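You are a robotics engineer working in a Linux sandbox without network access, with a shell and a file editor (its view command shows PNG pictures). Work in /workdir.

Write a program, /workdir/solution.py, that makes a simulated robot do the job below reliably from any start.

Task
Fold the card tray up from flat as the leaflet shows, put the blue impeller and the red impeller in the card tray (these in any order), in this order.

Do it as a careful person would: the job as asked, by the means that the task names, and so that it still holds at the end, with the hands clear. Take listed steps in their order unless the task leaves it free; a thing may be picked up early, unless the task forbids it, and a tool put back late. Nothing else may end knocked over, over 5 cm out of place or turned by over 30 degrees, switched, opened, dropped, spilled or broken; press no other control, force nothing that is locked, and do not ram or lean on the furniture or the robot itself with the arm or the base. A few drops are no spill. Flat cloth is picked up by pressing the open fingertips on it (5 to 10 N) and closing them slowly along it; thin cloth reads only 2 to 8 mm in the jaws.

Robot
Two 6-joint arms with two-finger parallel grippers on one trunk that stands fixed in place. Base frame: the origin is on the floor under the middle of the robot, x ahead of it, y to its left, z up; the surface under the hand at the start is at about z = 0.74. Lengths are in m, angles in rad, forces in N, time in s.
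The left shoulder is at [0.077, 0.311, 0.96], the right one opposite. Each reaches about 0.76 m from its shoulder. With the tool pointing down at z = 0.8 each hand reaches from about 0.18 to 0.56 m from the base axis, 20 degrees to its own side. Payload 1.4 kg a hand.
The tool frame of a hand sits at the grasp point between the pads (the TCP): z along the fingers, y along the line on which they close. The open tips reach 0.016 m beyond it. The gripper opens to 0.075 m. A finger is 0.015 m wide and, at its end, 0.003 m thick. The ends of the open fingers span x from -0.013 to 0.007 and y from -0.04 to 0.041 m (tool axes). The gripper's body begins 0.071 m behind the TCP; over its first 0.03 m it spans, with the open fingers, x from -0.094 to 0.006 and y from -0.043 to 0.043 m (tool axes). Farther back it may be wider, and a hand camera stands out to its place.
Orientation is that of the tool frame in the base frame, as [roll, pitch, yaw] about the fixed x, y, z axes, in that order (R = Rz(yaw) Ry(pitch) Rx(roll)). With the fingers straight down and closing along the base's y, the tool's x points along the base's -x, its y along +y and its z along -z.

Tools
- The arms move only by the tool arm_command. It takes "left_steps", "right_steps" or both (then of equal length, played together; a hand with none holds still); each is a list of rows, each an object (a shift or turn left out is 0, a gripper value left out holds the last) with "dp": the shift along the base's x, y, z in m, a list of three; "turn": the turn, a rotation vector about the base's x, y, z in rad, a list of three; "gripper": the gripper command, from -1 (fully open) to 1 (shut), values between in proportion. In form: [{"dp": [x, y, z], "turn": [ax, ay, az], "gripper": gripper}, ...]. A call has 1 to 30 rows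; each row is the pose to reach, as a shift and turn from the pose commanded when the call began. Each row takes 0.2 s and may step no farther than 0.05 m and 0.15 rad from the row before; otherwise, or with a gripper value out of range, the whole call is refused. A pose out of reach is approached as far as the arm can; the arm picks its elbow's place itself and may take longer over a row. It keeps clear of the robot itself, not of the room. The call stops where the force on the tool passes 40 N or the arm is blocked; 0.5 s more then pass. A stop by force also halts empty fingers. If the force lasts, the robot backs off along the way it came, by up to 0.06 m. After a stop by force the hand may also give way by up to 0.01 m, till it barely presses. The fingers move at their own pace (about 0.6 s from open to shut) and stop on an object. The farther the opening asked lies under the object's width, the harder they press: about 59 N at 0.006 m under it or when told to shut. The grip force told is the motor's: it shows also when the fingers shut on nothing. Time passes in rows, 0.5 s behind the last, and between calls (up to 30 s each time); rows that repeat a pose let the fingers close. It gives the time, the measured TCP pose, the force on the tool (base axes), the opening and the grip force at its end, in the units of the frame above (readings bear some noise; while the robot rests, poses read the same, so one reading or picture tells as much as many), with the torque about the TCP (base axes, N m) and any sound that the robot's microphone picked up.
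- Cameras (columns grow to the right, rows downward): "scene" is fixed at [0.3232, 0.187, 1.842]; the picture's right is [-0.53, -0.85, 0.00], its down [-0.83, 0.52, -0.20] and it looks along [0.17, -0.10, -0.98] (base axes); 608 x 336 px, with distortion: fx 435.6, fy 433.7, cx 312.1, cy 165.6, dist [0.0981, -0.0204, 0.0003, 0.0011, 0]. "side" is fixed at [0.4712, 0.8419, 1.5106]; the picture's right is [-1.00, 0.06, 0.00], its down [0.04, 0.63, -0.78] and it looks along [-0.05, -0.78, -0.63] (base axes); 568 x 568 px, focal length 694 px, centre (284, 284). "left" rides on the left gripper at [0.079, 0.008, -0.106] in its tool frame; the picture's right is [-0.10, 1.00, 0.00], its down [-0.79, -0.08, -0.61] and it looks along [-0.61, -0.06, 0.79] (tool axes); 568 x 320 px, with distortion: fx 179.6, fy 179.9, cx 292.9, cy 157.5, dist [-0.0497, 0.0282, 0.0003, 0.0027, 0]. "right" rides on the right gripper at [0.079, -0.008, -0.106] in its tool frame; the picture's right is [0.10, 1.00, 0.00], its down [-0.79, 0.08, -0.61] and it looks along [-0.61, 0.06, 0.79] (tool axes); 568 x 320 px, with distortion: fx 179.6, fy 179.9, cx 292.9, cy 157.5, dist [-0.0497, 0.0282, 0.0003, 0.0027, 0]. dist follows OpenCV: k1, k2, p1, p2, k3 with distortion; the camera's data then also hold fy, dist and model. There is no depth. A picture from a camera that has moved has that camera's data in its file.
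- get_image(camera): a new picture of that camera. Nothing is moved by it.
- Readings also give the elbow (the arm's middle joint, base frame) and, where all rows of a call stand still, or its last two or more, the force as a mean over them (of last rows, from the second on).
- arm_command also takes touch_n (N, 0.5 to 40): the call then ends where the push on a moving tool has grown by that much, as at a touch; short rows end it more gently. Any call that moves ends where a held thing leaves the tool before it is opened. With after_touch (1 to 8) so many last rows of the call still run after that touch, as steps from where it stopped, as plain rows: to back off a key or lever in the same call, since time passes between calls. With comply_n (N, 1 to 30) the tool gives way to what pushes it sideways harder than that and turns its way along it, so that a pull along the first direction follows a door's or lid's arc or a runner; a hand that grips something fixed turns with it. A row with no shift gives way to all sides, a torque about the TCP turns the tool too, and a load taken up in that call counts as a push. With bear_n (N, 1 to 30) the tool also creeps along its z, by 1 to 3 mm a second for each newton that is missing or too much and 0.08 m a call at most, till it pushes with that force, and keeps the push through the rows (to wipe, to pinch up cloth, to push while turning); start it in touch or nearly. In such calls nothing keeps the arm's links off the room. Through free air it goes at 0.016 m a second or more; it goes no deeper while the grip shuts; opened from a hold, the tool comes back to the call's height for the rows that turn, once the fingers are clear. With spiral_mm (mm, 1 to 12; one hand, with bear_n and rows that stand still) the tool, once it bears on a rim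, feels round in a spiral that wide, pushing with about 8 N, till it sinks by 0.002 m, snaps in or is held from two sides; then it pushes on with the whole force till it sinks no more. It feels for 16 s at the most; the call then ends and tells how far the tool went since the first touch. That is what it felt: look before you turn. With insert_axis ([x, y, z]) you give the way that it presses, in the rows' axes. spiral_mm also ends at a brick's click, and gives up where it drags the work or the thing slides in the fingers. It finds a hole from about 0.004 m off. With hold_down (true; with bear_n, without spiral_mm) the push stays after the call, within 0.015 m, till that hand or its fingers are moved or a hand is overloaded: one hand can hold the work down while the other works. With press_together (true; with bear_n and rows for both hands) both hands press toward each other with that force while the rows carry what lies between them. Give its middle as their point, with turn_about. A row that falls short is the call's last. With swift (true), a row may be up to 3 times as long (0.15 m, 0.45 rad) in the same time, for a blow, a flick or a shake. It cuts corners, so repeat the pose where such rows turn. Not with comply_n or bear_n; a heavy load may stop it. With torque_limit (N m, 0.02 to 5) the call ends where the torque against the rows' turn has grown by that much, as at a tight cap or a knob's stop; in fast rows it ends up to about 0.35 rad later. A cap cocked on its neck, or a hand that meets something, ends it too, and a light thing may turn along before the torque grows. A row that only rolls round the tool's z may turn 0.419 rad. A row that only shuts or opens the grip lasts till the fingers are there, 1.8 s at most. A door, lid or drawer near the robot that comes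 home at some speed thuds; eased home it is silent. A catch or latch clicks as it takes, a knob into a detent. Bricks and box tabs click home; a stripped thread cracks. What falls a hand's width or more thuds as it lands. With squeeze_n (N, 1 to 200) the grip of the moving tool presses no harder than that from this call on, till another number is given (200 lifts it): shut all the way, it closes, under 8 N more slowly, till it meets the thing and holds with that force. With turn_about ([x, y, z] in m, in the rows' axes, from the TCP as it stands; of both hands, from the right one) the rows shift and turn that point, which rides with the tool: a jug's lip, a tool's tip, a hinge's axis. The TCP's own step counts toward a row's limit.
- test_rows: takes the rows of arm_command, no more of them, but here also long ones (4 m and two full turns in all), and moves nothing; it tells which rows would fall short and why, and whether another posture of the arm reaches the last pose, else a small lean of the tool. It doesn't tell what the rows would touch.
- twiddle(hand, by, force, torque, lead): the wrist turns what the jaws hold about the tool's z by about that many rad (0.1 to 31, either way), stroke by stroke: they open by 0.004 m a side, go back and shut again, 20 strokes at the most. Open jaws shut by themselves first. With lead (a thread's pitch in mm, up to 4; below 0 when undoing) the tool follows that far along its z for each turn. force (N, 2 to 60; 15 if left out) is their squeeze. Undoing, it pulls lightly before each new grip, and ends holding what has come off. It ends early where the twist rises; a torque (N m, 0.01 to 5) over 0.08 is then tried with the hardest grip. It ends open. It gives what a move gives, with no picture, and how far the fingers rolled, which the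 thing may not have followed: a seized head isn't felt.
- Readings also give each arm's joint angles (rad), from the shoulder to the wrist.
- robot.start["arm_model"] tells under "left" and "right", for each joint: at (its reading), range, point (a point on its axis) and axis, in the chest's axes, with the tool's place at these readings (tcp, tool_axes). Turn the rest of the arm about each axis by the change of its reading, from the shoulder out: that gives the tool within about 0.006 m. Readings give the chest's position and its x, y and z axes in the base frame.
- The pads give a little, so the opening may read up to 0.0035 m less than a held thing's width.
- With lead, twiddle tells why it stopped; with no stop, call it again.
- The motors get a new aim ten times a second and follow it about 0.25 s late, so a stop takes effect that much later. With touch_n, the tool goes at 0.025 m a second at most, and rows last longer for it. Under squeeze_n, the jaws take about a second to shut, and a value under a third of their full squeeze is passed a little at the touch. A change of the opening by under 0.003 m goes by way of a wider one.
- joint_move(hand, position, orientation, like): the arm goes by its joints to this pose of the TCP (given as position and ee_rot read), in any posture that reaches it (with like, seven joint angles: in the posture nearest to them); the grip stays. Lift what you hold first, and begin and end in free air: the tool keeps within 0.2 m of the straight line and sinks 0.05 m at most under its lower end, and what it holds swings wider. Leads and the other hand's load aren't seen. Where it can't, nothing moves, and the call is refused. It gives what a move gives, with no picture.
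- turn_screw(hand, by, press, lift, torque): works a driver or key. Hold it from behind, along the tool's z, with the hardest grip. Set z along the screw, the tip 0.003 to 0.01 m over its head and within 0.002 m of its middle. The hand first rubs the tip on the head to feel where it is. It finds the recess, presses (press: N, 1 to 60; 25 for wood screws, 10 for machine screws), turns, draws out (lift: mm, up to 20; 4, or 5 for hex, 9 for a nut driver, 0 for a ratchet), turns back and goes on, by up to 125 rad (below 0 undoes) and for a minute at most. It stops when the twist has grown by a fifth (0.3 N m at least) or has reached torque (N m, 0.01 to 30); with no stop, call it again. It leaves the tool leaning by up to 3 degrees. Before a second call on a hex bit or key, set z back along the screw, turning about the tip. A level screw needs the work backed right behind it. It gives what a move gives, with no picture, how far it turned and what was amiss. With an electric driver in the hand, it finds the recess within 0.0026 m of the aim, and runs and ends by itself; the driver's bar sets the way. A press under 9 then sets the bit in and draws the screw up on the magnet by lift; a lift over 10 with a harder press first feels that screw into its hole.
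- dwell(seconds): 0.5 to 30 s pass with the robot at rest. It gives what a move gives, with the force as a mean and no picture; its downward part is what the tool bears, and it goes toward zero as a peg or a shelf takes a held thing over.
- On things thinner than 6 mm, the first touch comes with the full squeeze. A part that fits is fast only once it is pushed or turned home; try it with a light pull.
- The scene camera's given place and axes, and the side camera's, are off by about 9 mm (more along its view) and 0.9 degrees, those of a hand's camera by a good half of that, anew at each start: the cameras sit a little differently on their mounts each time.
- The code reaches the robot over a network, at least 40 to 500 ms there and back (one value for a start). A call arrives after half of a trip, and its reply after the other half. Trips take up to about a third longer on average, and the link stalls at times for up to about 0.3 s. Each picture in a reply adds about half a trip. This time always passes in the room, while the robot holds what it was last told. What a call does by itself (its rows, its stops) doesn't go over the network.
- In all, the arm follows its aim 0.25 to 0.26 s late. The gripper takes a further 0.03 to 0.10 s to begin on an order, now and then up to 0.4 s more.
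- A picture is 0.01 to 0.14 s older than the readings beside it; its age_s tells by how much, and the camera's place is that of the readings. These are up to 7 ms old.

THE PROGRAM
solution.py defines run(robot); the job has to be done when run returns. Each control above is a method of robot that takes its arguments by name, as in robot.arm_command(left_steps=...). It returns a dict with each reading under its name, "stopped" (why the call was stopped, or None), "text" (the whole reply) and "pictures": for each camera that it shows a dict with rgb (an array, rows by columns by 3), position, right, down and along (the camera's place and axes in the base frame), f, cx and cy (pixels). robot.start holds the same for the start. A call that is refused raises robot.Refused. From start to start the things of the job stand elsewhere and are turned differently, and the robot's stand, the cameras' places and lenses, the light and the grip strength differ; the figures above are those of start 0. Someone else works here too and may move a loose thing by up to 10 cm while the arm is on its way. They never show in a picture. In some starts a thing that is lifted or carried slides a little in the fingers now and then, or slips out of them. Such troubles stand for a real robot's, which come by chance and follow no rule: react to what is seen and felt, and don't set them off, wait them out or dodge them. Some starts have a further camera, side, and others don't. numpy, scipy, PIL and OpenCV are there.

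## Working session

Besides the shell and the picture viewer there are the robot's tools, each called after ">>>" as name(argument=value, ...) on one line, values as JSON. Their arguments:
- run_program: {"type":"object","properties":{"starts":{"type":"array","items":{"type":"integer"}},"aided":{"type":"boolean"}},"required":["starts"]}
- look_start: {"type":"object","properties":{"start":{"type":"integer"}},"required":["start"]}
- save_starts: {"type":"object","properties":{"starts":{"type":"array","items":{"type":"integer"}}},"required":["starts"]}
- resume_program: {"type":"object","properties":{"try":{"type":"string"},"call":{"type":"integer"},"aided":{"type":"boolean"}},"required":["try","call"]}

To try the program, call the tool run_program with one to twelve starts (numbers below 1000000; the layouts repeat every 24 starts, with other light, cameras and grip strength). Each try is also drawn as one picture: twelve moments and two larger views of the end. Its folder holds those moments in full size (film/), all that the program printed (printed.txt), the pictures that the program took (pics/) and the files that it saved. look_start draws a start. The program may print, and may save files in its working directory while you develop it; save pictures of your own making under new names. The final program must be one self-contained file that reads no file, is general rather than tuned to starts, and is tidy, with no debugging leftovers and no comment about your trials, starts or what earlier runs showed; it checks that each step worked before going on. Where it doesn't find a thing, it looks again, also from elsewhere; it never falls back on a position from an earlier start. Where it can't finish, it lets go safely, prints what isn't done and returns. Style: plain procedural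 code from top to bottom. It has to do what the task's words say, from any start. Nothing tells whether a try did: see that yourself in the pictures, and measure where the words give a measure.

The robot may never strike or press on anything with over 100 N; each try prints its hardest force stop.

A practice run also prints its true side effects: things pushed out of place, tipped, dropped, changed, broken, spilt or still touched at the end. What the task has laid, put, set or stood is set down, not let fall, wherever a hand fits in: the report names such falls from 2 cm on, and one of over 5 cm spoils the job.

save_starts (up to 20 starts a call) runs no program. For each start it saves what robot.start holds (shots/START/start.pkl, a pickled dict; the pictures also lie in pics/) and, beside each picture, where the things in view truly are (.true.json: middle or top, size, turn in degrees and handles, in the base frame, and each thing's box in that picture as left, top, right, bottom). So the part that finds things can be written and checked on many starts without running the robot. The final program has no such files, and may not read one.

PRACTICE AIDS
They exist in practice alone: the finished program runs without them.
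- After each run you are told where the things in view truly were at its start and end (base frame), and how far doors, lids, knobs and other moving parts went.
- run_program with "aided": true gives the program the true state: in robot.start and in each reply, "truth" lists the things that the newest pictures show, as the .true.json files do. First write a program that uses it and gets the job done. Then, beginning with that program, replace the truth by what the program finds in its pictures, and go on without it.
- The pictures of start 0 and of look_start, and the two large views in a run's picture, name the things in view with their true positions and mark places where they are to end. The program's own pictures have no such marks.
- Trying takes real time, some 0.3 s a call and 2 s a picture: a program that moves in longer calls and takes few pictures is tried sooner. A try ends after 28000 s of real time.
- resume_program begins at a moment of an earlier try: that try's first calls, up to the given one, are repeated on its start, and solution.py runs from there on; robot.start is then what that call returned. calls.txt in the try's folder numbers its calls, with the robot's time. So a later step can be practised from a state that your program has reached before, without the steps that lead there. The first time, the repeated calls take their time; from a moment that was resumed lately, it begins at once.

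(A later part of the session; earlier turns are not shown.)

>>> run_program(starts=[108,109,110,111,112,113,114,115,116,117,118,119], aided=true)

```text
start 108: the program ran to its end; ended at 578 s after 365 calls; force stops 0; side effects: none; picture: runs/066_start108/film.png
truly, at the start (base frame, m): card tray middle [0.477, -0.06, 0.741], turned -78.0 degrees; blue impeller middle [0.53, -0.318, 0.763], turned -35.0 degrees; card tray inside top [0.481, -0.059, 0.743], turned -78.0 degrees; red impeller middle [0.344, 0.274, 0.763], turned 62.0 degrees; card tray left front ear middle [0.366, 0.042, 0.741], turned to 0.0 degrees (shut 90.0, open 0.0); card tray left inner wall middle [0.439, 0.128, 0.741], turned to 0.0 degrees (shut 90.0, open 0.0); card tray left wall top middle [0.445, 0.097, 0.741], turned to 0.0 degrees (shut 90.0, open 0.0); card tray left outer wall middle [0.452, 0.065, 0.741], turned to 0.0 degrees (shut 90.0, open 0.0); card tray front wall middle [0.389, -0.078, 0.741], turned to 0.0 degrees (shut 90.0, open 0.0); card tray left back ear middle [0.54, 0.078, 0.741], turned to 0.0 degrees (shut 90.0, open 0.0); card tray back wall middle [0.566, -0.042, 0.741], turned to 0.0 degrees (shut 90.0, open 0.0); new disc middle [0.51, 0.34, 0.748], turned -82.0 degrees; card tray right front ear middle [0.415, -0.197, 0.741], turned to 0.0 degrees (shut 90.0, open 0.0); card tray right inner wall middle [0.516, -0.248, 0.741], turned to 0.0 degrees (shut 90.0, open 0.0); card tray right outer wall middle [0.503, -0.185, 0.741], turned to 0.0 degrees (shut 90.0, open 0.0); card tray right wall top middle [0.509, -0.216, 0.741], turned to 0.0 degrees (shut 90.0, open 0.0)
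truly, at the end (base frame, m): card tray middle [0.384, -0.04, 0.741], turned -89.0 degrees; blue impeller middle [0.382, -0.078, 0.766], turned -35.0 degrees; card tray inside top [0.388, -0.04, 0.743], turned -89.0 degrees; red impeller middle [0.381, 0.0, 0.766], turned 62.0 degrees; scrap tray middle [0.515, 0.51, 0.752], turned -90.0 degrees; new disc middle [0.51, 0.34, 0.748], turned -82.0 degrees; card tray right wall top middle [0.386, -0.135, 0.8], turned to 80.0 degrees (shut 90.0, open 0.0); card tray right outer wall middle [0.386, -0.138, 0.771], turned to 89.6 degrees (shut 90.0, open 0.0); card tray right inner wall middle [0.386, -0.132, 0.772], turned to 99.9 degrees (shut 90.0, open 0.0); card tray right back ear middle [0.422, -0.134, 0.771], turned to 89.5 degrees (shut 90.0, open 0.0)
truly, parts that move: card tray left front ear turns from 90 (shut) to 0 (open) degrees: 0 at the start, 0 to 156.4 on the way, 89.5 at the end; card tray left inner wall turns from 90 (shut) to 0 (open) degrees: 0 at the start, -0.1 to 120.4 on the way, 98.3 at the end; card tray left wall top turns from 90 (shut) to 0 (open) degrees: 0 at the start, 0 to 98.9 on the way, 80.9 at the end; card tray left outer wall turns from 90 (shut) to 0 (open) degrees: 0 at the start, 0 to 90.4 on the way, 89.6 at the end; card tray front wall turns from 90 (shut) to 0 (open) degrees: 0 at the start, 0 to 128.6 on the way, 88.5 at the end; card tray left back ear turns from 90 (shut) to 0 (open) degrees: 0 at the start, -30.8 to 156.5 on the way, 89.5 at the end; card tray back wall turns from 90 (shut) to 0 (open) degrees: 0 at the start, 0 to 149.4 on the way, 85.7 at the end; card tray right front ear turns from 90 (shut) to 0 (open) degrees: 0 at the start, 0 to 157.9 on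 the way, 89.5 at the end
t 577 11 {('wall', 3): 8, ('prise', 1): 3, ('prise', 3): 3, 'blue': 3, 'red': 2}

start 109: the program ran to its end; ended at 676 s after 356 calls; force stops 0; side effects: none; picture: runs/066_start109/film.png
truly, at the start (base frame, m): card tray middle [0.445, -0.006, 0.741], turned -123.0 degrees; blue impeller middle [0.297, -0.379, 0.763], turned 115.0 degrees; card tray inside top [0.448, -0.009, 0.743], turned -123.0 degrees; red impeller middle [0.601, 0.207, 0.763], turned 100.0 degrees; card tray right inner wall middle [0.34, -0.167, 0.741], turned to 0.0 degrees (shut 90.0, open 0.0); card tray right wall top middle [0.357, -0.14, 0.741], turned to 0.0 degrees (shut 90.0, open 0.0); card tray right outer wall middle [0.375, -0.113, 0.741], turned to 0.0 degrees (shut 90.0, open 0.0); card tray right back ear middle [0.452, -0.158, 0.741], turned to 0.0 degrees (shut 90.0, open 0.0); card tray right front ear middle [0.303, -0.06, 0.741], turned to 0.0 degrees (shut 90.0, open 0.0); card tray back wall middle [0.52, -0.056, 0.741], turned to 0.0 degrees (shut 90.0, open 0.0); leaflet middle [0.647, -0.239, 0.873], turned -146.0 degrees; card tray front wall middle [0.369, 0.043, 0.741], turned to 0.0 degrees (shut 90.0, open 0.0); card tray left front ear middle [0.437, 0.145, 0.741], turned to 0.0 degrees (shut 90.0, open 0.0); card tray left outer wall middle [0.515, 0.1, 0.741], turned to 0.0 degrees (shut 90.0, open 0.0); card tray left back ear middle [0.586, 0.047, 0.741], turned to 0.0 degrees (shut 90.0, open 0.0); card tray left inner wall middle [0.55, 0.154, 0.741], turned to 0.0 degrees (shut 90.0, open 0.0)
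truly, at the end (base frame, m): card tray middle [0.387, 0.044, 0.741], turned -95.0 degrees; blue impeller middle [0.382, 0.004, 0.766], turned 115.0 degrees; card tray inside top [0.391, 0.044, 0.743], turned -95.0 degrees; red impeller middle [0.384, 0.082, 0.766], turned 100.0 degrees; card tray left wall top middle [0.396, 0.139, 0.8], turned to 80.4 degrees (shut 90.0, open 0.0); card tray left front ear middle [0.361, 0.142, 0.77], turned to 89.5 degrees (shut 90.0, open 0.0); card tray left outer wall middle [0.396, 0.143, 0.771], turned to 89.6 degrees (shut 90.0, open 0.0); card tray left inner wall middle [0.396, 0.136, 0.772], turned to 98.8 degrees (shut 90.0, open 0.0); card tray left back ear middle [0.432, 0.136, 0.771], turned to 89.5 degrees (shut 90.0, open 0.0)
truly, parts that move: card tray right inner wall turns from 90 (shut) to 0 (open) degrees: 0 at the start, 0 to 120.6 on the way, 99.1 at the end; card tray right wall top turns from 90 (shut) to 0 (open) degrees: 0 at the start, 0 to 99.3 on the way, 80.1 at the end; card tray right outer wall turns from 90 (shut) to 0 (open) degrees: 0 at the start, -1.8 to 90.4 on the way, 89.6 at the end; card tray right back ear turns from 90 (shut) to 0 (open) degrees: 0 at the start, -30 to 159.8 on the way, 89.5 at the end; card tray right front ear turns from 90 (shut) to 0 (open) degrees: 0 at the start, 0 to 157.3 on the way, 89.5 at the end; card tray back wall turns from 90 (shut) to 0 (open) degrees: 0 at the start, 0 to 149.2 on the way, 85.8 at the end; card tray front wall turns from 90 (shut) to 0 (open) degrees: 0 at the start, 0 to 128.6 on the way, 88.5 at the end; card tray left front ear turns from 90 (shut) to 0 (open) degrees: 0 at the start, 0 to 156.4 on the way, 89.5 at the end
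t 674 11 {('wall', 3): 3, ('prise', 3): 2, ('wall', 1): 6, ('prise', 1): 5, 'blue': 3, 'red': 2}

start 110: the program ran to its end; ended at 630 s after 379 calls; force stops 0; side effects: none; picture: runs/066_start110/film.png
truly, at the start (base frame, m): card tray middle [0.482, 0.01, 0.741], turned -131.0 degrees; blue impeller middle [0.483, -0.455, 0.763], turned 60.0 degrees; card tray inside top [0.485, 0.007, 0.743], turned -131.0 degrees; red impeller middle [0.744, 0.315, 0.763], turned 53.0 degrees; card tray right inner wall middle [0.356, -0.135, 0.741], turned to 0.0 degrees (shut 90.0, open 0.0); card tray right wall top middle [0.377, -0.111, 0.741], turned to 0.0 degrees (shut 90.0, open 0.0); card tray right outer wall middle [0.398, -0.087, 0.741], turned to 0.0 degrees (shut 90.0, open 0.0); card tray right back ear middle [0.469, -0.141, 0.741], turned to 0.0 degrees (shut 90.0, open 0.0); card tray right front ear middle [0.334, -0.024, 0.741], turned to 0.0 degrees (shut 90.0, open 0.0); card tray back wall middle [0.55, -0.049, 0.741], turned to 0.0 degrees (shut 90.0, open 0.0); card tray front wall middle [0.413, 0.069, 0.741], turned to 0.0 degrees (shut 90.0, open 0.0); leaflet middle [0.679, -0.262, 0.873], turned -132.0 degrees; card tray left outer wall middle [0.565, 0.107, 0.741], turned to 0.0 degrees (shut 90.0, open 0.0); card tray left back ear middle [0.629, 0.044, 0.741], turned to 0.0 degrees (shut 90.0, open 0.0); card tray left front ear middle [0.494, 0.161, 0.741], turned to 0.0 degrees (shut 90.0, open 0.0); card tray left wall top middle [0.586, 0.131, 0.741], turned to 0.0 degrees (shut 90.0, open 0.0)
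truly, at the end (base frame, m): card tray middle [0.358, 0.012, 0.741], turned -98.0 degrees; blue impeller middle [0.345, -0.031, 0.766], turned 61.0 degrees; card tray inside top [0.362, 0.011, 0.743], turned -98.0 degrees; red impeller middle [0.363, 0.05, 0.766], turned 53.0 degrees; card tray left wall top middle [0.372, 0.106, 0.8], turned to 80.3 degrees (shut 90.0, open 0.0); card tray left outer wall middle [0.372, 0.109, 0.771], turned to 89.6 degrees (shut 90.0, open 0.0); card tray left inner wall middle [0.371, 0.102, 0.772], turned to 98.9 degrees (shut 90.0, open 0.0)
truly, parts that move: card tray right inner wall turns from 90 (shut) to 0 (open) degrees: 0 at the start, 0 to 120.8 on the way, 98.4 at the end; card tray right wall top turns from 90 (shut) to 0 (open) degrees: 0 at the start, -0.1 to 99 on the way, 80.8 at the end; card tray right outer wall turns from 90 (shut) to 0 (open) degrees: 0 at the start, -0.4 to 90.4 on the way, 89.6 at the end; card tray right back ear turns from 90 (shut) to 0 (open) degrees: 0 at the start, -27.8 to 154.6 on the way, 89.5 at the end; card tray right front ear turns from 90 (shut) to 0 (open) degrees: 0 at the start, 0 to 154.3 on the way, 89.5 at the end; card tray back wall turns from 90 (shut) to 0 (open) degrees: 0 at the start, 0 to 148.6 on the way, 85.9 at the end; card tray front wall turns from 90 (shut) to 0 (open) degrees: 0 at the start, 0 to 128.7 on the way, 88.1 at the end; card tray left outer wall turns from 90 (shut) to 0 (open) degrees: 0 at the start, 0 to 90.5 on the way, 89.6 at the end
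t 629 11 {('wall', 3): 9, ('prise', 3): 5, ('prise', 1): 3, 'blue': 3, 'red': 3}

start 111: the program ran to its end; ended at 666 s after 360 calls; force stops 0; side effects: none; picture: runs/066_start111/film.png
truly, at the start (base frame, m): card tray middle [0.442, -0.092, 0.741], turned -93.0 degrees; blue impeller middle [0.607, -0.235, 0.763], turned -73.0 degrees; card tray inside top [0.446, -0.092, 0.743], turned -93.0 degrees; red impeller middle [0.328, 0.302, 0.763], turned 150.0 degrees; card tray left front ear middle [0.359, 0.034, 0.741], turned to 0.0 degrees (shut 90.0, open 0.0); card tray left inner wall middle [0.451, 0.1, 0.741], turned to 0.0 degrees (shut 90.0, open 0.0); card tray left wall top middle [0.45, 0.068, 0.741], turned to 0.0 degrees (shut 90.0, open 0.0); card tray left outer wall middle [0.448, 0.035, 0.741], turned to 0.0 degrees (shut 90.0, open 0.0); card tray front wall middle [0.352, -0.088, 0.741], turned to 0.0 degrees (shut 90.0, open 0.0); card tray left back ear middle [0.537, 0.026, 0.741], turned to 0.0 degrees (shut 90.0, open 0.0); card tray back wall middle [0.533, -0.096, 0.741], turned to 0.0 degrees (shut 90.0, open 0.0); card tray right inner wall middle [0.433, -0.283, 0.741], turned to 0.0 degrees (shut 90.0, open 0.0); card tray right front ear middle [0.347, -0.21, 0.741], turned to 0.0 degrees (shut 90.0, open 0.0); card tray right wall top middle [0.435, -0.252, 0.741], turned to 0.0 degrees (shut 90.0, open 0.0); card tray right outer wall middle [0.436, -0.219, 0.741], turned to 0.0 degrees (shut 90.0, open 0.0); leaflet middle [0.739, 0.115, 0.873], turned -89.0 degrees
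truly, at the end (base frame, m): card tray middle [0.371, -0.016, 0.741], turned -92.0 degrees; blue impeller middle [0.369, -0.055, 0.766], turned -73.0 degrees; card tray inside top [0.375, -0.016, 0.743], turned -92.0 degrees; red impeller middle [0.371, 0.024, 0.766], turned 150.0 degrees; new disc middle [0.51, 0.44, 0.748], turned -82.0 degrees; scrap tray middle [0.515, 0.61, 0.752], turned -90.0 degrees; card tray right wall top middle [0.368, -0.111, 0.8], turned to 80.4 degrees (shut 90.0, open 0.0); card tray right outer wall middle [0.368, -0.115, 0.771], turned to 89.6 degrees (shut 90.0, open 0.0)
truly, parts that move: card tray left front ear turns from 90 (shut) to 0 (open) degrees: 0 at the start, 0 to 155.4 on the way, 89.5 at the end; card tray left inner wall turns from 90 (shut) to 0 (open) degrees: 0 at the start, -0.1 to 121.7 on the way, 100 at the end; card tray left wall top turns from 90 (shut) to 0 (open) degrees: 0 at the start, -0.1 to 98.5 on the way, 79.1 at the end; card tray left outer wall turns from 90 (shut) to 0 (open) degrees: 0 at the start, 0 to 90.5 on the way, 89.6 at the end; card tray front wall turns from 90 (shut) to 0 (open) degrees: 0 at the start, 0 to 129.7 on the way, 87.6 at the end; card tray left back ear turns from 90 (shut) to 0 (open) degrees: 0 at the start, -31.7 to 155.2 on the way, 89.5 at the end; card tray back wall turns from 90 (shut) to 0 (open) degrees: 0 at the start, 0 to 149.6 on the way, 85.9 at the end; card tray right inner wall turns from 90 (shut) to 0 (open) degrees: 0 at the start, -0.1 to 121.9 on the way, 98.8 at the end
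t 663 11 {('wall', 3): 8, ('prise', 1): 2, ('slid', 3): 2, ('prise', 3): 3, 'blue': 3, 'red': 2}

start 112: the program ran to its end; ended at 652 s after 368 calls; force stops 0; side effects: none; picture: runs/066_start112/film.png
truly, at the start (base frame, m): card tray middle [0.452, 0.013, 0.741], turned 90.0 degrees; blue impeller middle [0.731, -0.324, 0.763], turned 85.0 degrees; card tray inside top [0.448, 0.013, 0.743], turned 90.0 degrees; red impeller middle [0.301, 0.288, 0.763], turned 134.0 degrees; card tray right back ear middle [0.362, 0.135, 0.741], turned to 0.0 degrees (shut 90.0, open 0.0); card tray back wall middle [0.361, 0.012, 0.741], turned to 0.0 degrees (shut 90.0, open 0.0); card tray right outer wall middle [0.451, 0.141, 0.741], turned to 0.0 degrees (shut 90.0, open 0.0); card tray right wall top middle [0.451, 0.173, 0.741], turned to 0.0 degrees (shut 90.0, open 0.0); card tray right inner wall middle [0.45, 0.205, 0.741], turned to 0.0 degrees (shut 90.0, open 0.0); card tray right front ear middle [0.54, 0.136, 0.741], turned to 0.0 degrees (shut 90.0, open 0.0); card tray left back ear middle [0.363, -0.11, 0.741], turned to 0.0 degrees (shut 90.0, open 0.0); card tray front wall middle [0.542, 0.014, 0.741], turned to 0.0 degrees (shut 90.0, open 0.0); card tray left outer wall middle [0.453, -0.114, 0.741], turned to 0.0 degrees (shut 90.0, open 0.0); card tray left wall top middle [0.453, -0.147, 0.741], turned to 0.0 degrees (shut 90.0, open 0.0); new disc middle [0.46, 0.39, 0.748], turned -82.0 degrees; card tray left front ear middle [0.542, -0.109, 0.741], turned to 0.0 degrees (shut 90.0, open 0.0)
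truly, at the end (base frame, m): card tray middle [0.367, -0.015, 0.741], turned 90.0 degrees; blue impeller middle [0.368, -0.051, 0.766], turned 83.0 degrees; card tray inside top [0.363, -0.015, 0.743], turned 90.0 degrees; red impeller middle [0.36, 0.022, 0.766], turned 135.0 degrees; new disc middle [0.46, 0.39, 0.748], turned -82.0 degrees; scrap tray middle [0.465, 0.56, 0.752], turned -90.0 degrees; card tray left wall top middle [0.368, -0.11, 0.8], turned to 80.3 degrees (shut 90.0, open 0.0); card tray left back ear middle [0.333, -0.11, 0.77], turned to 89.5 degrees (shut 90.0, open 0.0); card tray left outer wall middle [0.368, -0.114, 0.771], turned to 89.6 degrees (shut 90.0, open 0.0)
truly, parts that move: card tray right back ear turns from 90 (shut) to 0 (open) degrees: 0 at the start, 0 to 159.6 on the way, 89.5 at the end; card tray back wall turns from 90 (shut) to 0 (open) degrees: 0 at the start, 0 to 128.2 on the way, 88.6 at the end; card tray right outer wall turns from 90 (shut) to 0 (open) degrees: 0 at the start, 0 to 90.4 on the way, 89.6 at the end; card tray right wall top turns from 90 (shut) to 0 (open) degrees: 0 at the start, 0 to 98.9 on the way, 81.1 at the end; card tray right inner wall turns from 90 (shut) to 0 (open) degrees: 0 at the start, 0 to 120.6 on the way, 98.1 at the end; card tray right front ear turns from 90 (shut) to 0 (open) degrees: 0 at the start, -31.3 to 156.3 on the way, 89.5 at the end; card tray left back ear turns from 90 (shut) to 0 (open) degrees: 0 at the start, 0 to 157.3 on the way, 89.5 at the end; card tray front wall turns from 90 (shut) to 0 (open) degrees: 0 at the start, 0 to 149.5 on the way, 85.9 at the end
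t 649 11 {('wall', 3): 8, ('prise', 1): 3, ('prise', 3): 3, 'blue': 4, 'red': 2}

start 113: the program ran to its end; ended at 605 s after 379 calls; force stops 0; side effects: none; picture: runs/066_start113/film.png
truly, at the start (base frame, m): card tray middle [0.395, -0.074, 0.741], turned -111.0 degrees; blue impeller middle [0.283, -0.308, 0.763], turned 122.0 degrees; card tray inside top [0.399, -0.076, 0.743], turned -111.0 degrees; red impeller middle [0.581, 0.302, 0.763], turned 15.0 degrees; card tray right front ear middle [0.269, -0.158, 0.741], turned to 0.0 degrees (shut 90.0, open 0.0); card tray right outer wall middle [0.351, -0.194, 0.741], turned to 0.0 degrees (shut 90.0, open 0.0); card tray right wall top middle [0.339, -0.224, 0.741], turned to 0.0 degrees (shut 90.0, open 0.0); card tray right inner wall middle [0.328, -0.254, 0.741], turned to 0.0 degrees (shut 90.0, open 0.0); card tray front wall middle [0.311, -0.043, 0.741], turned to 0.0 degrees (shut 90.0, open 0.0); card tray right back ear middle [0.436, -0.22, 0.741], turned to 0.0 degrees (shut 90.0, open 0.0); card tray back wall middle [0.48, -0.106, 0.741], turned to 0.0 degrees (shut 90.0, open 0.0); card tray left front ear middle [0.355, 0.071, 0.741], turned to 0.0 degrees (shut 90.0, open 0.0); card tray left outer wall middle [0.44, 0.045, 0.741], turned to 0.0 degrees (shut 90.0, open 0.0); card tray left back ear middle [0.522, 0.009, 0.741], turned to 0.0 degrees (shut 90.0, open 0.0); card tray left wall top middle [0.452, 0.075, 0.741], turned to 0.0 degrees (shut 90.0, open 0.0); card tray left inner wall middle [0.463, 0.105, 0.741], turned to 0.0 degrees (shut 90.0, open 0.0)
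truly, at the end (base frame, m): card tray middle [0.374, -0.016, 0.741], turned -84.0 degrees; blue impeller middle [0.375, -0.056, 0.766], turned 122.0 degrees; card tray inside top [0.378, -0.016, 0.743], turned -84.0 degrees; red impeller middle [0.369, 0.025, 0.766], turned 15.0 degrees; card tray right wall top middle [0.385, -0.111, 0.8], turned to 80.4 degrees (shut 90.0, open 0.0); card tray right outer wall middle [0.385, -0.114, 0.771], turned to 89.6 degrees (shut 90.0, open 0.0); card tray right inner wall middle [0.385, -0.107, 0.772], turned to 98.8 degrees (shut 90.0, open 0.0)
truly, parts that move: card tray right front ear turns from 90 (shut) to 0 (open) degrees: 0 at the start, 0 to 157.3 on the way, 89.5 at the end; card tray right outer wall turns from 90 (shut) to 0 (open) degrees: 0 at the start, -1.1 to 90.5 on the way, 89.6 at the end; card tray right wall top turns from 90 (shut) to 0 (open) degrees: 0 at the start, 0 to 99.1 on the way, 80.4 at the end; card tray right inner wall turns from 90 (shut) to 0 (open) degrees: 0 at the start, 0 to 120.8 on the way, 98.8 at the end; card tray front wall turns from 90 (shut) to 0 (open) degrees: 0 at the start, 0 to 128.8 on the way, 87.8 at the end; card tray right back ear turns from 90 (shut) to 0 (open) degrees: 0 at the start, -33.4 to 155.7 on the way, 89.5 at the end; card tray back wall turns from 90 (shut) to 0 (open) degrees: 0 at the start, 0 to 150 on the way, 85.9 at the end; card tray left front ear turns from 90 (shut) to 0 (open) degrees: 0 at the start, 0 to 154.7 on the way, 89.5 at the end
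t 604 11 {('wall', 3): 5, ('prise', 3): 4, ('wall', 1): 6, ('prise', 1): 5, 'blue': 3, 'red': 2}

start 114: the program ran to its end; ended at 595 s after 376 calls; force stops 0; side effects: none; picture: runs/066_start114/film.png
truly, at the start (base frame, m): card tray middle [0.465, -0.081, 0.741], turned -101.0 degrees; blue impeller middle [0.463, -0.419, 0.763], turned 83.0 degrees; card tray inside top [0.469, -0.082, 0.743], turned -101.0 degrees; red impeller middle [0.602, 0.221, 0.763], turned -93.0 degrees; card tray right front ear middle [0.354, -0.183, 0.741], turned to 0.0 degrees (shut 90.0, open 0.0); card tray front wall middle [0.376, -0.063, 0.741], turned to 0.0 degrees (shut 90.0, open 0.0); card tray right outer wall middle [0.44, -0.206, 0.741], turned to 0.0 degrees (shut 90.0, open 0.0); card tray right wall top middle [0.434, -0.237, 0.741], turned to 0.0 degrees (shut 90.0, open 0.0); card tray right inner wall middle [0.427, -0.269, 0.741], turned to 0.0 degrees (shut 90.0, open 0.0); card tray right back ear middle [0.529, -0.218, 0.741], turned to 0.0 degrees (shut 90.0, open 0.0); card tray left front ear middle [0.402, 0.057, 0.741], turned to 0.0 degrees (shut 90.0, open 0.0); card tray back wall middle [0.554, -0.099, 0.741], turned to 0.0 degrees (shut 90.0, open 0.0); card tray left outer wall middle [0.491, 0.044, 0.741], turned to 0.0 degrees (shut 90.0, open 0.0); card tray left wall top middle [0.497, 0.076, 0.741], turned to 0.0 degrees (shut 90.0, open 0.0); leaflet middle [0.678, -0.24, 0.873], turned -128.0 degrees; card tray left back ear middle [0.577, 0.021, 0.741], turned to 0.0 degrees (shut 90.0, open 0.0)
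truly, at the end (base frame, m): card tray middle [0.371, -0.03, 0.741], turned -87.0 degrees; blue impeller middle [0.369, -0.069, 0.766], turned 83.0 degrees; card tray inside top [0.375, -0.03, 0.743], turned -87.0 degrees; red impeller middle [0.364, 0.009, 0.766], turned -93.0 degrees; card tray right wall top middle [0.376, -0.125, 0.8], turned to 79.4 degrees (shut 90.0, open 0.0); card tray right outer wall middle [0.376, -0.129, 0.771], turned to 89.6 degrees (shut 90.0, open 0.0); card tray right inner wall middle [0.375, -0.121, 0.772], turned to 99.8 degrees (shut 90.0, open 0.0)
truly, parts that move: card tray right front ear turns from 90 (shut) to 0 (open) degrees: 0 at the start, 0 to 160.5 on the way, 89.5 at the end; card tray front wall turns from 90 (shut) to 0 (open) degrees: 0 at the start, 0 to 129.7 on the way, 87.3 at the end; card tray right outer wall turns from 90 (shut) to 0 (open) degrees: 0 at the start, -1.9 to 90.5 on the way, 89.6 at the end; card tray right wall top turns from 90 (shut) to 0 (open) degrees: 0 at the start, 0 to 97.9 on the way, 79.4 at the end; card tray right inner wall turns from 90 (shut) to 0 (open) degrees: 0 at the start, 0 to 120.9 on the way, 99.8 at the end; card tray right back ear turns from 90 (shut) to 0 (open) degrees: 0 at the start, -31.1 to 158.1 on the way, 89.5 at the end; card tray left front ear turns from 90 (shut) to 0 (open) degrees: 0 at the start, 0 to 155.6 on the way, 89.5 at the end; card tray back wall turns from 90 (shut) to 0 (open) degrees: 0 at the start, 0 to 149.5 on the way, 85.6 at the end
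t 594 11 {('wall', 3): 9, ('prise', 1): 5, ('prise', 3): 2, 'blue': 3, 'red': 2}

start 115: the program ran to its end; ended at 674 s after 351 calls; force stops 0; side effects: none; picture: runs/066_start115/film.png
truly, at the start (base frame, m): card tray middle [0.402, -0.048, 0.741], turned 16.0 degrees; blue impeller middle [0.248, -0.28, 0.763], turned -23.0 degrees; card tray inside top [0.401, -0.044, 0.743], turned 16.0 degrees; red impeller middle [0.642, 0.224, 0.763], turned 149.0 degrees; card tray left front ear middle [0.31, -0.168, 0.741], turned to 0.0 degrees (shut 90.0, open 0.0); card tray left outer wall middle [0.28, -0.084, 0.741], turned to 0.0 degrees (shut 90.0, open 0.0); card tray left wall top middle [0.249, -0.093, 0.741], turned to 0.0 degrees (shut 90.0, open 0.0); card tray left inner wall middle [0.219, -0.102, 0.741], turned to 0.0 degrees (shut 90.0, open 0.0); card tray front wall middle [0.428, -0.135, 0.741], turned to 0.0 degrees (shut 90.0, open 0.0); card tray left back ear middle [0.26, 0.003, 0.741], turned to 0.0 degrees (shut 90.0, open 0.0); card tray back wall middle [0.377, 0.039, 0.741], turned to 0.0 degrees (shut 90.0, open 0.0); card tray right front ear middle [0.545, -0.099, 0.741], turned to 0.0 degrees (shut 90.0, open 0.0); card tray right outer wall middle [0.525, -0.012, 0.741], turned to 0.0 degrees (shut 90.0, open 0.0); card tray right wall top middle [0.556, -0.002, 0.741], turned to 0.0 degrees (shut 90.0, open 0.0); card tray right back ear middle [0.494, 0.072, 0.741], turned to 0.0 degrees (shut 90.0, open 0.0); card tray right inner wall middle [0.586, 0.007, 0.741], turned to 0.0 degrees (shut 90.0, open 0.0)
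truly, at the end (base frame, m): card tray middle [0.369, -0.023, 0.741], turned 91.0 degrees; blue impeller middle [0.366, -0.063, 0.766], turned -23.0 degrees; card tray inside top [0.365, -0.023, 0.743], turned 91.0 degrees; red impeller middle [0.364, 0.015, 0.766], turned 149.0 degrees; card tray left wall top middle [0.371, -0.118, 0.8], turned to 80.3 degrees (shut 90.0, open 0.0); card tray left back ear middle [0.336, -0.118, 0.77], turned to 89.5 degrees (shut 90.0, open 0.0); card tray left outer wall middle [0.371, -0.121, 0.771], turned to 89.6 degrees (shut 90.0, open 0.0); card tray left inner wall middle [0.371, -0.114, 0.772], turned to 98.9 degrees (shut 90.0, open 0.0)
truly, parts that move: card tray left front ear turns from 90 (shut) to 0 (open) degrees: 0 at the start, -22.8 to 157.6 on the way, 89.5 at the end; card tray left outer wall turns from 90 (shut) to 0 (open) degrees: 0 at the start, 0 to 90.5 on the way, 89.6 at the end; card tray left wall top turns from 90 (shut) to 0 (open) degrees: 0 at the start, 0 to 99.3 on the way, 80.3 at the end; card tray left inner wall turns from 90 (shut) to 0 (open) degrees: 0 at the start, 0 to 120.8 on the way, 98.9 at the end; card tray front wall turns from 90 (shut) to 0 (open) degrees: 0 at the start, 0 to 146.5 on the way, 85.8 at the end; card tray left back ear turns from 90 (shut) to 0 (open) degrees: 0 at the start, 0 to 157.2 on the way, 89.5 at the end; card tray back wall turns from 90 (shut) to 0 (open) degrees: 0 at the start, 0 to 128.9 on the way, 88 at the end; card tray right front ear turns from 90 (shut) to 0 (open) degrees: 0 at the start, -22.8 to 154.3 on the way, 89.5 at the end
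t 671 11 {('wall', 3): 3, ('prise', 3): 2, ('wall', 1): 6, ('prise', 1): 5, ('ear', 2, 3): 2, 'blue': 3, 'red': 2}

start 116: the program ran to its end; ended at 589 s after 368 calls; force stops 0; side effects: none; picture: runs/066_start116/film.png
truly, at the start (base frame, m): card tray middle [0.482, 0.004, 0.741], turned 34.0 degrees; blue impeller middle [0.47, -0.383, 0.763], turned -75.0 degrees; card tray inside top [0.48, 0.007, 0.743], turned 34.0 degrees; red impeller middle [0.654, 0.272, 0.763], turned -131.0 degrees; card tray left inner wall middle [0.323, -0.102, 0.741], turned to 0.0 degrees (shut 90.0, open 0.0); card tray left front ear middle [0.43, -0.138, 0.741], turned to 0.0 degrees (shut 90.0, open 0.0)
truly, at the end (base frame, m): card tray middle [0.383, 0.004, 0.741], turned 82.0 degrees; blue impeller middle [0.374, -0.034, 0.766], turned -75.0 degrees; card tray inside top [0.379, 0.005, 0.743], turned 82.0 degrees; red impeller middle [0.381, 0.042, 0.766], turned -124.0 degrees; card tray left wall top middle [0.371, -0.09, 0.8], turned to 81.0 degrees (shut 90.0, open 0.0); card tray right back ear middle [0.361, 0.103, 0.77], turned to 89.5 degrees (shut 90.0, open 0.0)
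truly, parts that move: card tray left inner wall turns from 90 (shut) to 0 (open) degrees: 0 at the start, 0 to 120.8 on the way, 98.2 at the end; card tray left front ear turns from 90 (shut) to 0 (open) degrees: 0 at the start, -25 to 157.9 on the way, 89.5 at the end; card tray back wall turns from 90 (shut) to 0 (open) degrees: 0 at the start, 0 to 128.7 on the way, 88.1 at the end; card tray left back ear turns from 90 (shut) to 0 (open) degrees: 0 at the start, 0 to 158 on the way, 89.5 at the end; card tray left outer wall turns from 90 (shut) to 0 (open) degrees: 0 at the start, 0 to 90.5 on the way, 89.6 at the end; card tray right back ear turns from 90 (shut) to 0 (open) degrees: 0 at the start, 0 to 158.4 on the way, 89.5 at the end; card tray left wall top turns from 90 (shut) to 0 (open) degrees: 0 at the start, -0.1 to 99.1 on the way, 81 at the end; card tray front wall turns from 90 (shut) to 0 (open) degrees: 0 at the start, 0 to 147.3 on the way, 85.9 at the end
t 588 11 {('wall', 3): 4, ('prise', 3): 3, ('wall', 1): 7, ('prise', 1): 6, 'blue': 3, 'red': 2}

start 117: the program ran to its end; ended at 592 s after 374 calls; force stops 0; side effects: none; picture: runs/066_start117/film.png
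truly, at the start (base frame, m): card tray middle [0.496, 0.022, 0.741], turned -147.0 degrees; blue impeller middle [0.317, -0.255, 0.763], turned -8.0 degrees; card tray inside top [0.498, 0.019, 0.743], turned -147.0 degrees; red impeller middle [0.621, 0.252, 0.763], turned 114.0 degrees; card tray right inner wall middle [0.336, -0.082, 0.741], turned to 0.0 degrees (shut 90.0, open 0.0); card tray right back ear middle [0.442, -0.119, 0.741], turned to 0.0 degrees (shut 90.0, open 0.0); card tray right wall top middle [0.362, -0.065, 0.741], turned to 0.0 degrees (shut 90.0, open 0.0); card tray right outer wall middle [0.389, -0.047, 0.741], turned to 0.0 degrees (shut 90.0, open 0.0); card tray right front ear middle [0.345, 0.03, 0.741], turned to 0.0 degrees (shut 90.0, open 0.0); card tray back wall middle [0.546, -0.054, 0.741], turned to 0.0 degrees (shut 90.0, open 0.0); card tray front wall middle [0.446, 0.098, 0.741], turned to 0.0 degrees (shut 90.0, open 0.0); leaflet middle [0.704, -0.213, 0.873], turned -137.0 degrees; card tray left back ear middle [0.647, 0.014, 0.741], turned to 0.0 degrees (shut 90.0, open 0.0); card tray left outer wall middle [0.603, 0.092, 0.741], turned to 0.0 degrees (shut 90.0, open 0.0); card tray left front ear middle [0.55, 0.164, 0.741], turned to 0.0 degrees (shut 90.0, open 0.0)
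truly, at the end (base frame, m): card tray middle [0.383, 0.014, 0.741], turned -91.0 degrees; blue impeller middle [0.379, -0.027, 0.766], turned -8.0 degrees; card tray inside top [0.387, 0.013, 0.743], turned -91.0 degrees; red impeller middle [0.38, 0.053, 0.766], turned 115.0 degrees; card tray left wall top middle [0.385, 0.109, 0.8], turned to 80.3 degrees (shut 90.0, open 0.0); card tray left front ear middle [0.35, 0.109, 0.77], turned to 89.5 degrees (shut 90.0, open 0.0); card tray left outer wall middle [0.385, 0.112, 0.771], turned to 89.6 degrees (shut 90.0, open 0.0); card tray left inner wall middle [0.385, 0.105, 0.772], turned to 98.9 degrees (shut 90.0, open 0.0)
truly, parts that move: card tray right inner wall turns from 90 (shut) to 0 (open) degrees: 0 at the start, 0 to 121.5 on the way, 99.2 at the end; card tray right back ear turns from 90 (shut) to 0 (open) degrees: 0 at the start, -23.4 to 157 on the way, 89.5 at the end; card tray right wall top turns from 90 (shut) to 0 (open) degrees: 0 at the start, 0 to 99.2 on the way, 80 at the end; card tray right outer wall turns from 90 (shut) to 0 (open) degrees: 0 at the start, 0 to 90.5 on the way, 89.6 at the end; card tray right front ear turns from 90 (shut) to 0 (open) degrees: 0 at the start, 0 to 155.1 on the way, 89.5 at the end; card tray back wall turns from 90 (shut) to 0 (open) degrees: 0 at the start, 0 to 146.7 on the way, 85.9 at the end; card tray front wall turns from 90 (shut) to 0 (open) degrees: 0 at the start, 0 to 128.5 on the way, 87.9 at the end; card tray left back ear turns from 90 (shut) to 0 (open) degrees: 0 at the start, -23.4 to 157.2 on the way, 89.5 at the end
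t 591 11 {('wall', 3): 5, ('prise', 3): 4, ('wall', 1): 7, ('prise', 1): 6, 'blue': 3, 'red': 2}

start 118: the program ran to its end; ended at 624 s after 344 calls; force stops 0; side effects: none; picture: runs/066_start118/film.png
truly, at the start (base frame, m): card tray middle [0.47, -0.105, 0.741], turned 24.0 degrees; blue impeller middle [0.432, -0.331, 0.763], turned -133.0 degrees; card tray inside top [0.468, -0.101, 0.743], turned 24.0 degrees; red impeller middle [0.638, 0.167, 0.763], turned -35.0 degrees; card tray left front ear middle [0.394, -0.236, 0.741], turned to 0.0 degrees (shut 90.0, open 0.0); card tray left outer wall middle [0.353, -0.156, 0.741], turned to 0.0 degrees (shut 90.0, open 0.0); card tray left wall top middle [0.324, -0.169, 0.741], turned to 0.0 degrees (shut 90.0, open 0.0); card tray left inner wall middle [0.295, -0.182, 0.741], turned to 0.0 degrees (shut 90.0, open 0.0); card tray front wall middle [0.506, -0.188, 0.741], turned to 0.0 degrees (shut 90.0, open 0.0); card tray left back ear middle [0.322, -0.072, 0.741], turned to 0.0 degrees (shut 90.0, open 0.0); card tray back wall middle [0.434, -0.022, 0.741], turned to 0.0 degrees (shut 90.0, open 0.0); card tray right front ear middle [0.618, -0.138, 0.741], turned to 0.0 degrees (shut 90.0, open 0.0); leaflet middle [0.676, -0.356, 0.873], turned -135.0 degrees; card tray right outer wall middle [0.587, -0.054, 0.741], turned to 0.0 degrees (shut 90.0, open 0.0); card tray right wall top middle [0.617, -0.041, 0.741], turned to 0.0 degrees (shut 90.0, open 0.0); card tray right back ear middle [0.546, 0.026, 0.741], turned to 0.0 degrees (shut 90.0, open 0.0)
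truly, at the end (base frame, m): card tray middle [0.368, -0.073, 0.741], turned 85.0 degrees; blue impeller middle [0.356, -0.113, 0.766], turned -133.0 degrees; card tray inside top [0.364, -0.073, 0.743], turned 85.0 degrees; red impeller middle [0.365, -0.037, 0.766], turned -35.0 degrees; card tray left wall top middle [0.36, -0.168, 0.8], turned to 81.2 degrees (shut 90.0, open 0.0); card tray left back ear middle [0.325, -0.165, 0.77], turned to 89.5 degrees (shut 90.0, open 0.0); card tray left outer wall middle [0.36, -0.171, 0.771], turned to 89.6 degrees (shut 90.0, open 0.0); card tray left inner wall middle [0.36, -0.164, 0.772], turned to 98.0 degrees (shut 90.0, open 0.0)
truly, parts that move: card tray left front ear turns from 90 (shut) to 0 (open) degrees: 0 at the start, -22.9 to 157.5 on the way, 89.5 at the end; card tray left outer wall turns from 90 (shut) to 0 (open) degrees: 0 at the start, 0 to 90.5 on the way, 89.6 at the end; card tray left wall top turns from 90 (shut) to 0 (open) degrees: 0 at the start, 0 to 99.2 on the way, 81.2 at the end; card tray left inner wall turns from 90 (shut) to 0 (open) degrees: 0 at the start, 0 to 121.5 on the way, 98 at the end; card tray front wall turns from 90 (shut) to 0 (open) degrees: 0 at the start, 0 to 146.5 on the way, 85.9 at the end; card tray left back ear turns from 90 (shut) to 0 (open) degrees: 0 at the start, 0 to 155.1 on the way, 89.5 at the end; card tray back wall turns from 90 (shut) to 0 (open) degrees: 0 at the start, 0 to 129 on the way, 88.4 at the end; card tray right front ear turns from 90 (shut) to 0 (open) degrees: 0 at the start, -22.9 to 158.8 on the way, 89.5 at the end
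t 622 11 {('wall', 3): 4, ('prise', 3): 3, ('wall', 1): 5, ('prise', 1): 4, ('ear', 2, 3): 2, 'blue': 3, 'red': 2}

start 119: the program ran to its end; ended at 604 s after 364 calls; force stops 0; side effects: none; picture: runs/066_start119/film.png
truly, at the start (base frame, m): card tray middle [0.466, 0.061, 0.741], turned -166.0 degrees; blue impeller middle [0.566, -0.395, 0.763], turned -88.0 degrees; card tray inside top [0.467, 0.057, 0.743], turned -166.0 degrees; red impeller middle [0.68, 0.333, 0.763], turned -51.0 degrees; card tray right front ear middle [0.325, 0.118, 0.741], turned to 0.0 degrees (shut 90.0, open 0.0); card tray front wall middle [0.443, 0.149, 0.741], turned to 0.0 degrees (shut 90.0, open 0.0)
truly, at the end (base frame, m): card tray middle [0.363, 0.004, 0.741], turned -96.0 degrees; blue impeller middle [0.36, -0.036, 0.766], turned -88.0 degrees; card tray inside top [0.367, 0.003, 0.743], turned -96.0 degrees; red impeller middle [0.363, 0.04, 0.766], turned -50.0 degrees; card tray right wall top middle [0.353, -0.091, 0.8], turned to 81.4 degrees (shut 90.0, open 0.0); card tray left wall top middle [0.373, 0.098, 0.8], turned to 81.0 degrees (shut 90.0, open 0.0); card tray left front ear middle [0.339, 0.102, 0.77], turned to 89.5 degrees (shut 90.0, open 0.0)
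truly, parts that move: card tray right front ear turns from 90 (shut) to 0 (open) degrees: 0 at the start, 0 to 155.2 on the way, 89.5 at the end; card tray front wall turns from 90 (shut) to 0 (open) degrees: 0 at the start, 0 to 128.8 on the way, 88.9 at the end; card tray right outer wall turns from 90 (shut) to 0 (open) degrees: 0 at the start, 0 to 90.5 on the way, 89.6 at the end; card tray right wall top turns from 90 (shut) to 0 (open) degrees: 0 at the start, 0 to 99.3 on the way, 81.4 at the end; card tray right inner wall turns from 90 (shut) to 0 (open) degrees: 0 at the start, 0 to 120.7 on the way, 97.8 at the end; card tray right back ear turns from 90 (shut) to 0 (open) degrees: 0 at the start, -21.5 to 155.1 on the way, 89.5 at the end; card tray back wall turns from 90 (shut) to 0 (open) degrees: 0 at the start, 0 to 146 on the way, 85.9 at the end; card tray left front ear turns from 90 (shut) to 0 (open) degrees: 0 at the start, 0 to 156.8 on the way, 89.5 at the end
t 603 11 {('wall', 3): 3, ('prise', 3): 2, ('wall', 1): 5, ('prise', 1): 4, 'blue': 3, 'red': 3}
```

```bash
cd /workdir; ls; ls dev | tr '\n' ' '; ls *.png 2>/dev/null | head -30; cat src/a_kin.py
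```

```text
bak
cache
dev
mont.py
pics
runs
shots
solution.py
src
start0
v
an1.py an2.py an3.py base.py build.py cal1.py cal2.py e1.py e10.py e11.py e12.py e13.py e14.py e15.py e2.py e3.py e4.py e5.py e6.py e7.py e8.py e9.py fl.sh fr.py fr2.py job_cal.py job_drag.py k0.py kin.py load.py looks.py mk.py mock.py mot.py p1.py pics.py plan_all.sh rect.py sk.py steps.sh sub.py t_blob.py t_close.py t_edge.py t_fing.py t_fing2.py t_grip.py t_imp.py t_imp2.py t_map.py t_moves.py t_plan.py t_prise.py t_show.py t_stop.py t_track.py t_track2.py t_track3.py t_views.py topdown.py tr.sh trace.txt vis0.py x1.py x10.py x11.py x12.py x2.py x3.py x4.py x5.py x6.py x7.py x8.py x9.py """Fold the card tray as the leaflet shows, then put both impellers into it.

Lengths are in metres and angles in radians, except in the hand paths, which
are written in millimetres and degrees in the frame of one side of the tray.
"""
import collections
import itertools
import re

import cv2
import numpy as np
from scipy.ndimage import map_coordinates
from scipy.optimize import least_squares
from scipy.spatial.transform import Rotation

HANDS = ('left', 'right')
COLOURS = ('blue', 'red')
OTHER = {'left': 'right', 'right': 'left'}
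TABLE = 0.74
UP = np.array([0.0, 0.0, 1.0])

S = {}  # all that the program knows about the robot and the things


class Trouble(Exception):
    """A step did not go as it should."""


# ---------------------------------------------------------------- the arms

SHOULDER = {'left': np.array([0.06, 0.3, 0.96]), 'right': np.array([0.06, -0.3, 0.96])}
UPPER_ARM, FOREARM, FOREARM_BEND = 0.264, np.hypot(0.245, 0.06), np.arctan2(0.06, 0.245)
LINKS = np.array([[0, 0, 0], [0.02, 0, 0], [0, 0, 0.264], [0.245, 0, 0.06], [0, 0, -0.074], [0, 0, 0]])
AXES = (2, 1, 1, 1, 0, 2)
ZERO = np.array([0, 0, np.pi / 2, np.pi / 2, 0, 0])
WRIST = np.array([-0.044, 0, -0.1663])  # in the tool frame
DOWN = np.diag([-1.0, 1.0, -1.0])
LOW = np.array([-2.5, -1.5359, 0.0349, -1.5359, -1.5359, -2.0595])
HIGH = np.array([2.5, 2.0595, 3.0543, 1.5359, 1.5359, 2.0595])
STIFFNESS = np.array([80, 80, 80, 10, 10, 10.0])
STICTION = np.array([0.005, 0.015, 0.010, 0.009, 0.008, 0.008])
SAG = np.array([0, 0.0007, 0.0003, 0.009, 0.009, 0])  # bending that the motors don't read, rad per N m
MASSES = ((1, (0, 0, 0.13), 1.47), (2, (0.12, 0, 0.055), 0.98), (3, (0, 0, -0.05), 0.47),
          (4, (0, 0, -0.01), 0.4), (5, (0, 0, -0.07), 0.7))
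# Errors of an arm: joint offsets, place of its foot, shift and turn of its camera, share of sag.
ARM_ERROR = np.array([0.02] * 3 + [0.035] * 3 + [0.003] * 3 + [0.005, 0.004, 0.006] + [0.008] * 3 + [0.3])


def sind(a):
    return np.sin(np.radians(a))


def cosd(a):
    return np.cos(np.radians(a))


def unit(v):
    return v / (np.linalg.norm(v, axis=-1, keepdims=True) + 1e-12)


def rot(axis, angle):
    c, s = np.cos(angle), np.sin(angle)
    i, j = (axis + 1) % 3, (axis + 2) % 3
    R = np.zeros(np.shape(angle) + (3, 3))
    R[..., axis, axis], R[..., i, i], R[..., j, j], R[..., i, j], R[..., j, i] = 1, c, c, -s, s
    return R


def turn(vector):
    return Rotation.from_rotvec(vector).as_matrix()


def turn_between(R0, R1):
    return Rotation.from_matrix(R1 @ np.swapaxes(R0, -1, -2)).as_rotvec()


def apply(R, v):
    return (R @ np.asarray(v, float)[..., None])[..., 0]


def facing(yaw, pitch, roll=0):
    """Fingers down, the hand heading along yaw with its tips pitched ahead (degrees)."""
    return rot(2, np.radians(yaw)) @ rot(1, -np.radians(pitch)) @ rot(0, np.radians(roll)) @ DOWN


def links(hand, q):
    """Place and axes of each joint, and last of the tool."""
    p, R, frames = SHOULDER[hand], np.eye(3), []
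    for j in range(6):
        p = p + R @ LINKS[j]
        R = R @ rot(AXES[j], q[..., j] - ZERO[j])
        frames.append((p, R))
    return frames + [(p - R @ DOWN @ WRIST, R @ DOWN)]


def solve(hand, p, R, least_spare=0.0):
    """Joint angles for a tool pose, and the length that the arm has to spare."""
    w = p + R @ WRIST - SHOULDER[hand]
    yaw = np.arctan2(w[..., 1], w[..., 0])
    M = rot(2, -yaw) @ R @ DOWN
    pitch = np.arctan2(M[..., 0, 2], M[..., 2, 2])
    r = np.hypot(w[..., 0], w[..., 1]) - 0.02 + 0.074 * np.sin(pitch)
    z = w[..., 2] + 0.074 * np.cos(pitch)
    spare = UPPER_ARM + FOREARM - np.hypot(r, z)
    d = UPPER_ARM + FOREARM - np.maximum(spare, least_spare)
    lift = np.arctan2(r, z) - np.arccos(np.clip((UPPER_ARM**2 + d * d - FOREARM**2) / (2 * UPPER_ARM * d), -1, 1))
    elbow = np.arccos(np.clip((d * d - UPPER_ARM**2 - FOREARM**2) / (2 * UPPER_ARM * FOREARM), -1, 1)) + FOREARM_BEND
    q = [yaw, lift, elbow, pitch - lift - elbow + np.pi,
         -np.arcsin(np.clip(M[..., 1, 2], -1, 1)), np.arctan2(M[..., 1, 0], M[..., 1, 1])]
    return np.stack(q, -1), spare


def jacobian(hand, q, tip):
    frames = links(hand, q)
    point = frames[6][0] + frames[6][1] @ tip
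    return np.array([np.cross(R[:, axis], point - p) for (p, R), axis in zip(frames, AXES)]).T


def joint_error(hand, q, error):
    """How far the joints truly stand from their readings."""
    frames = links(hand, q)
    weight = np.zeros(q.shape)
    for link, centre, mass in MASSES:
        for j in range(1, min(link, 4) + 1):
            lever = frames[link][0] + frames[link][1] @ centre - frames[j][0]
            axis = frames[j][1][..., AXES[j]]
            weight[..., j] += 9.81 * mass * (axis[..., 1] * lever[..., 0] - axis[..., 0] * lever[..., 1])
    return error[:6] + (1 + error[15]) * SAG * weight


def true_pose(hand, q, error=None):
    error = S['error'][hand] if error is None else error
    p, R = links(hand, q + joint_error(hand, q, error))[6]
    return p + error[6:9], R


def true_joints(hand, p, R):
    """The readings at which the tool truly has this pose."""
    error = S['error'][hand]
    q, spare = solve(hand, p - error[6:9], R, 0.0015)
    q = q - joint_error(hand, q, error)
    if np.any(spare < -0.015) or np.any(q < LOW) or np.any(q > HIGH):
        raise Trouble(f'the {hand} hand cannot reach there')
    return q


def read_pose(hand, reply):
    return np.array(reply[hand + '_position']), Rotation.from_euler('xyz', reply[hand + '_ee_rot']).as_matrix()


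def hand_balls(p, R, gap):
    """Balls that cover a hand: their middles and radii."""
    balls = np.array([[-2, 0, 10, 7], [-2, 0, 10, 7], [-20, 6, -30, 22], [-20, -6, -30, 22],
                      [-84, 36, -83, 14], [-84, -36, -83, 14], [-4, 36, -83, 14], [-4, -36, -83, 14],
                      [82, 0, -110, 20], [-44, 0, -120, 42], [-44, 0, -180, 45]]) / 1000
    opening = np.multiply.outer(gap, np.outer([0.5, -0.5, 0.5, -0.5] + [0] * 7, [0, 1, 0]))
    return p[..., None, :] + (balls[:, :3] + opening) @ np.swapaxes(R, -1, -2), balls[:, 3]


def arm_balls(hand, q, gap):
    frames = links(hand, q)
    middles, radii = hand_balls(*true_pose(hand, q), gap)
    arm = np.concatenate([np.linspace(frames[j][0], frames[j + 1][0], n) for j, n in ((1, 7), (2, 7), (3, 2))])
    return np.concatenate([middles, arm]), np.concatenate([radii, np.full(len(arm), 0.05)])
```

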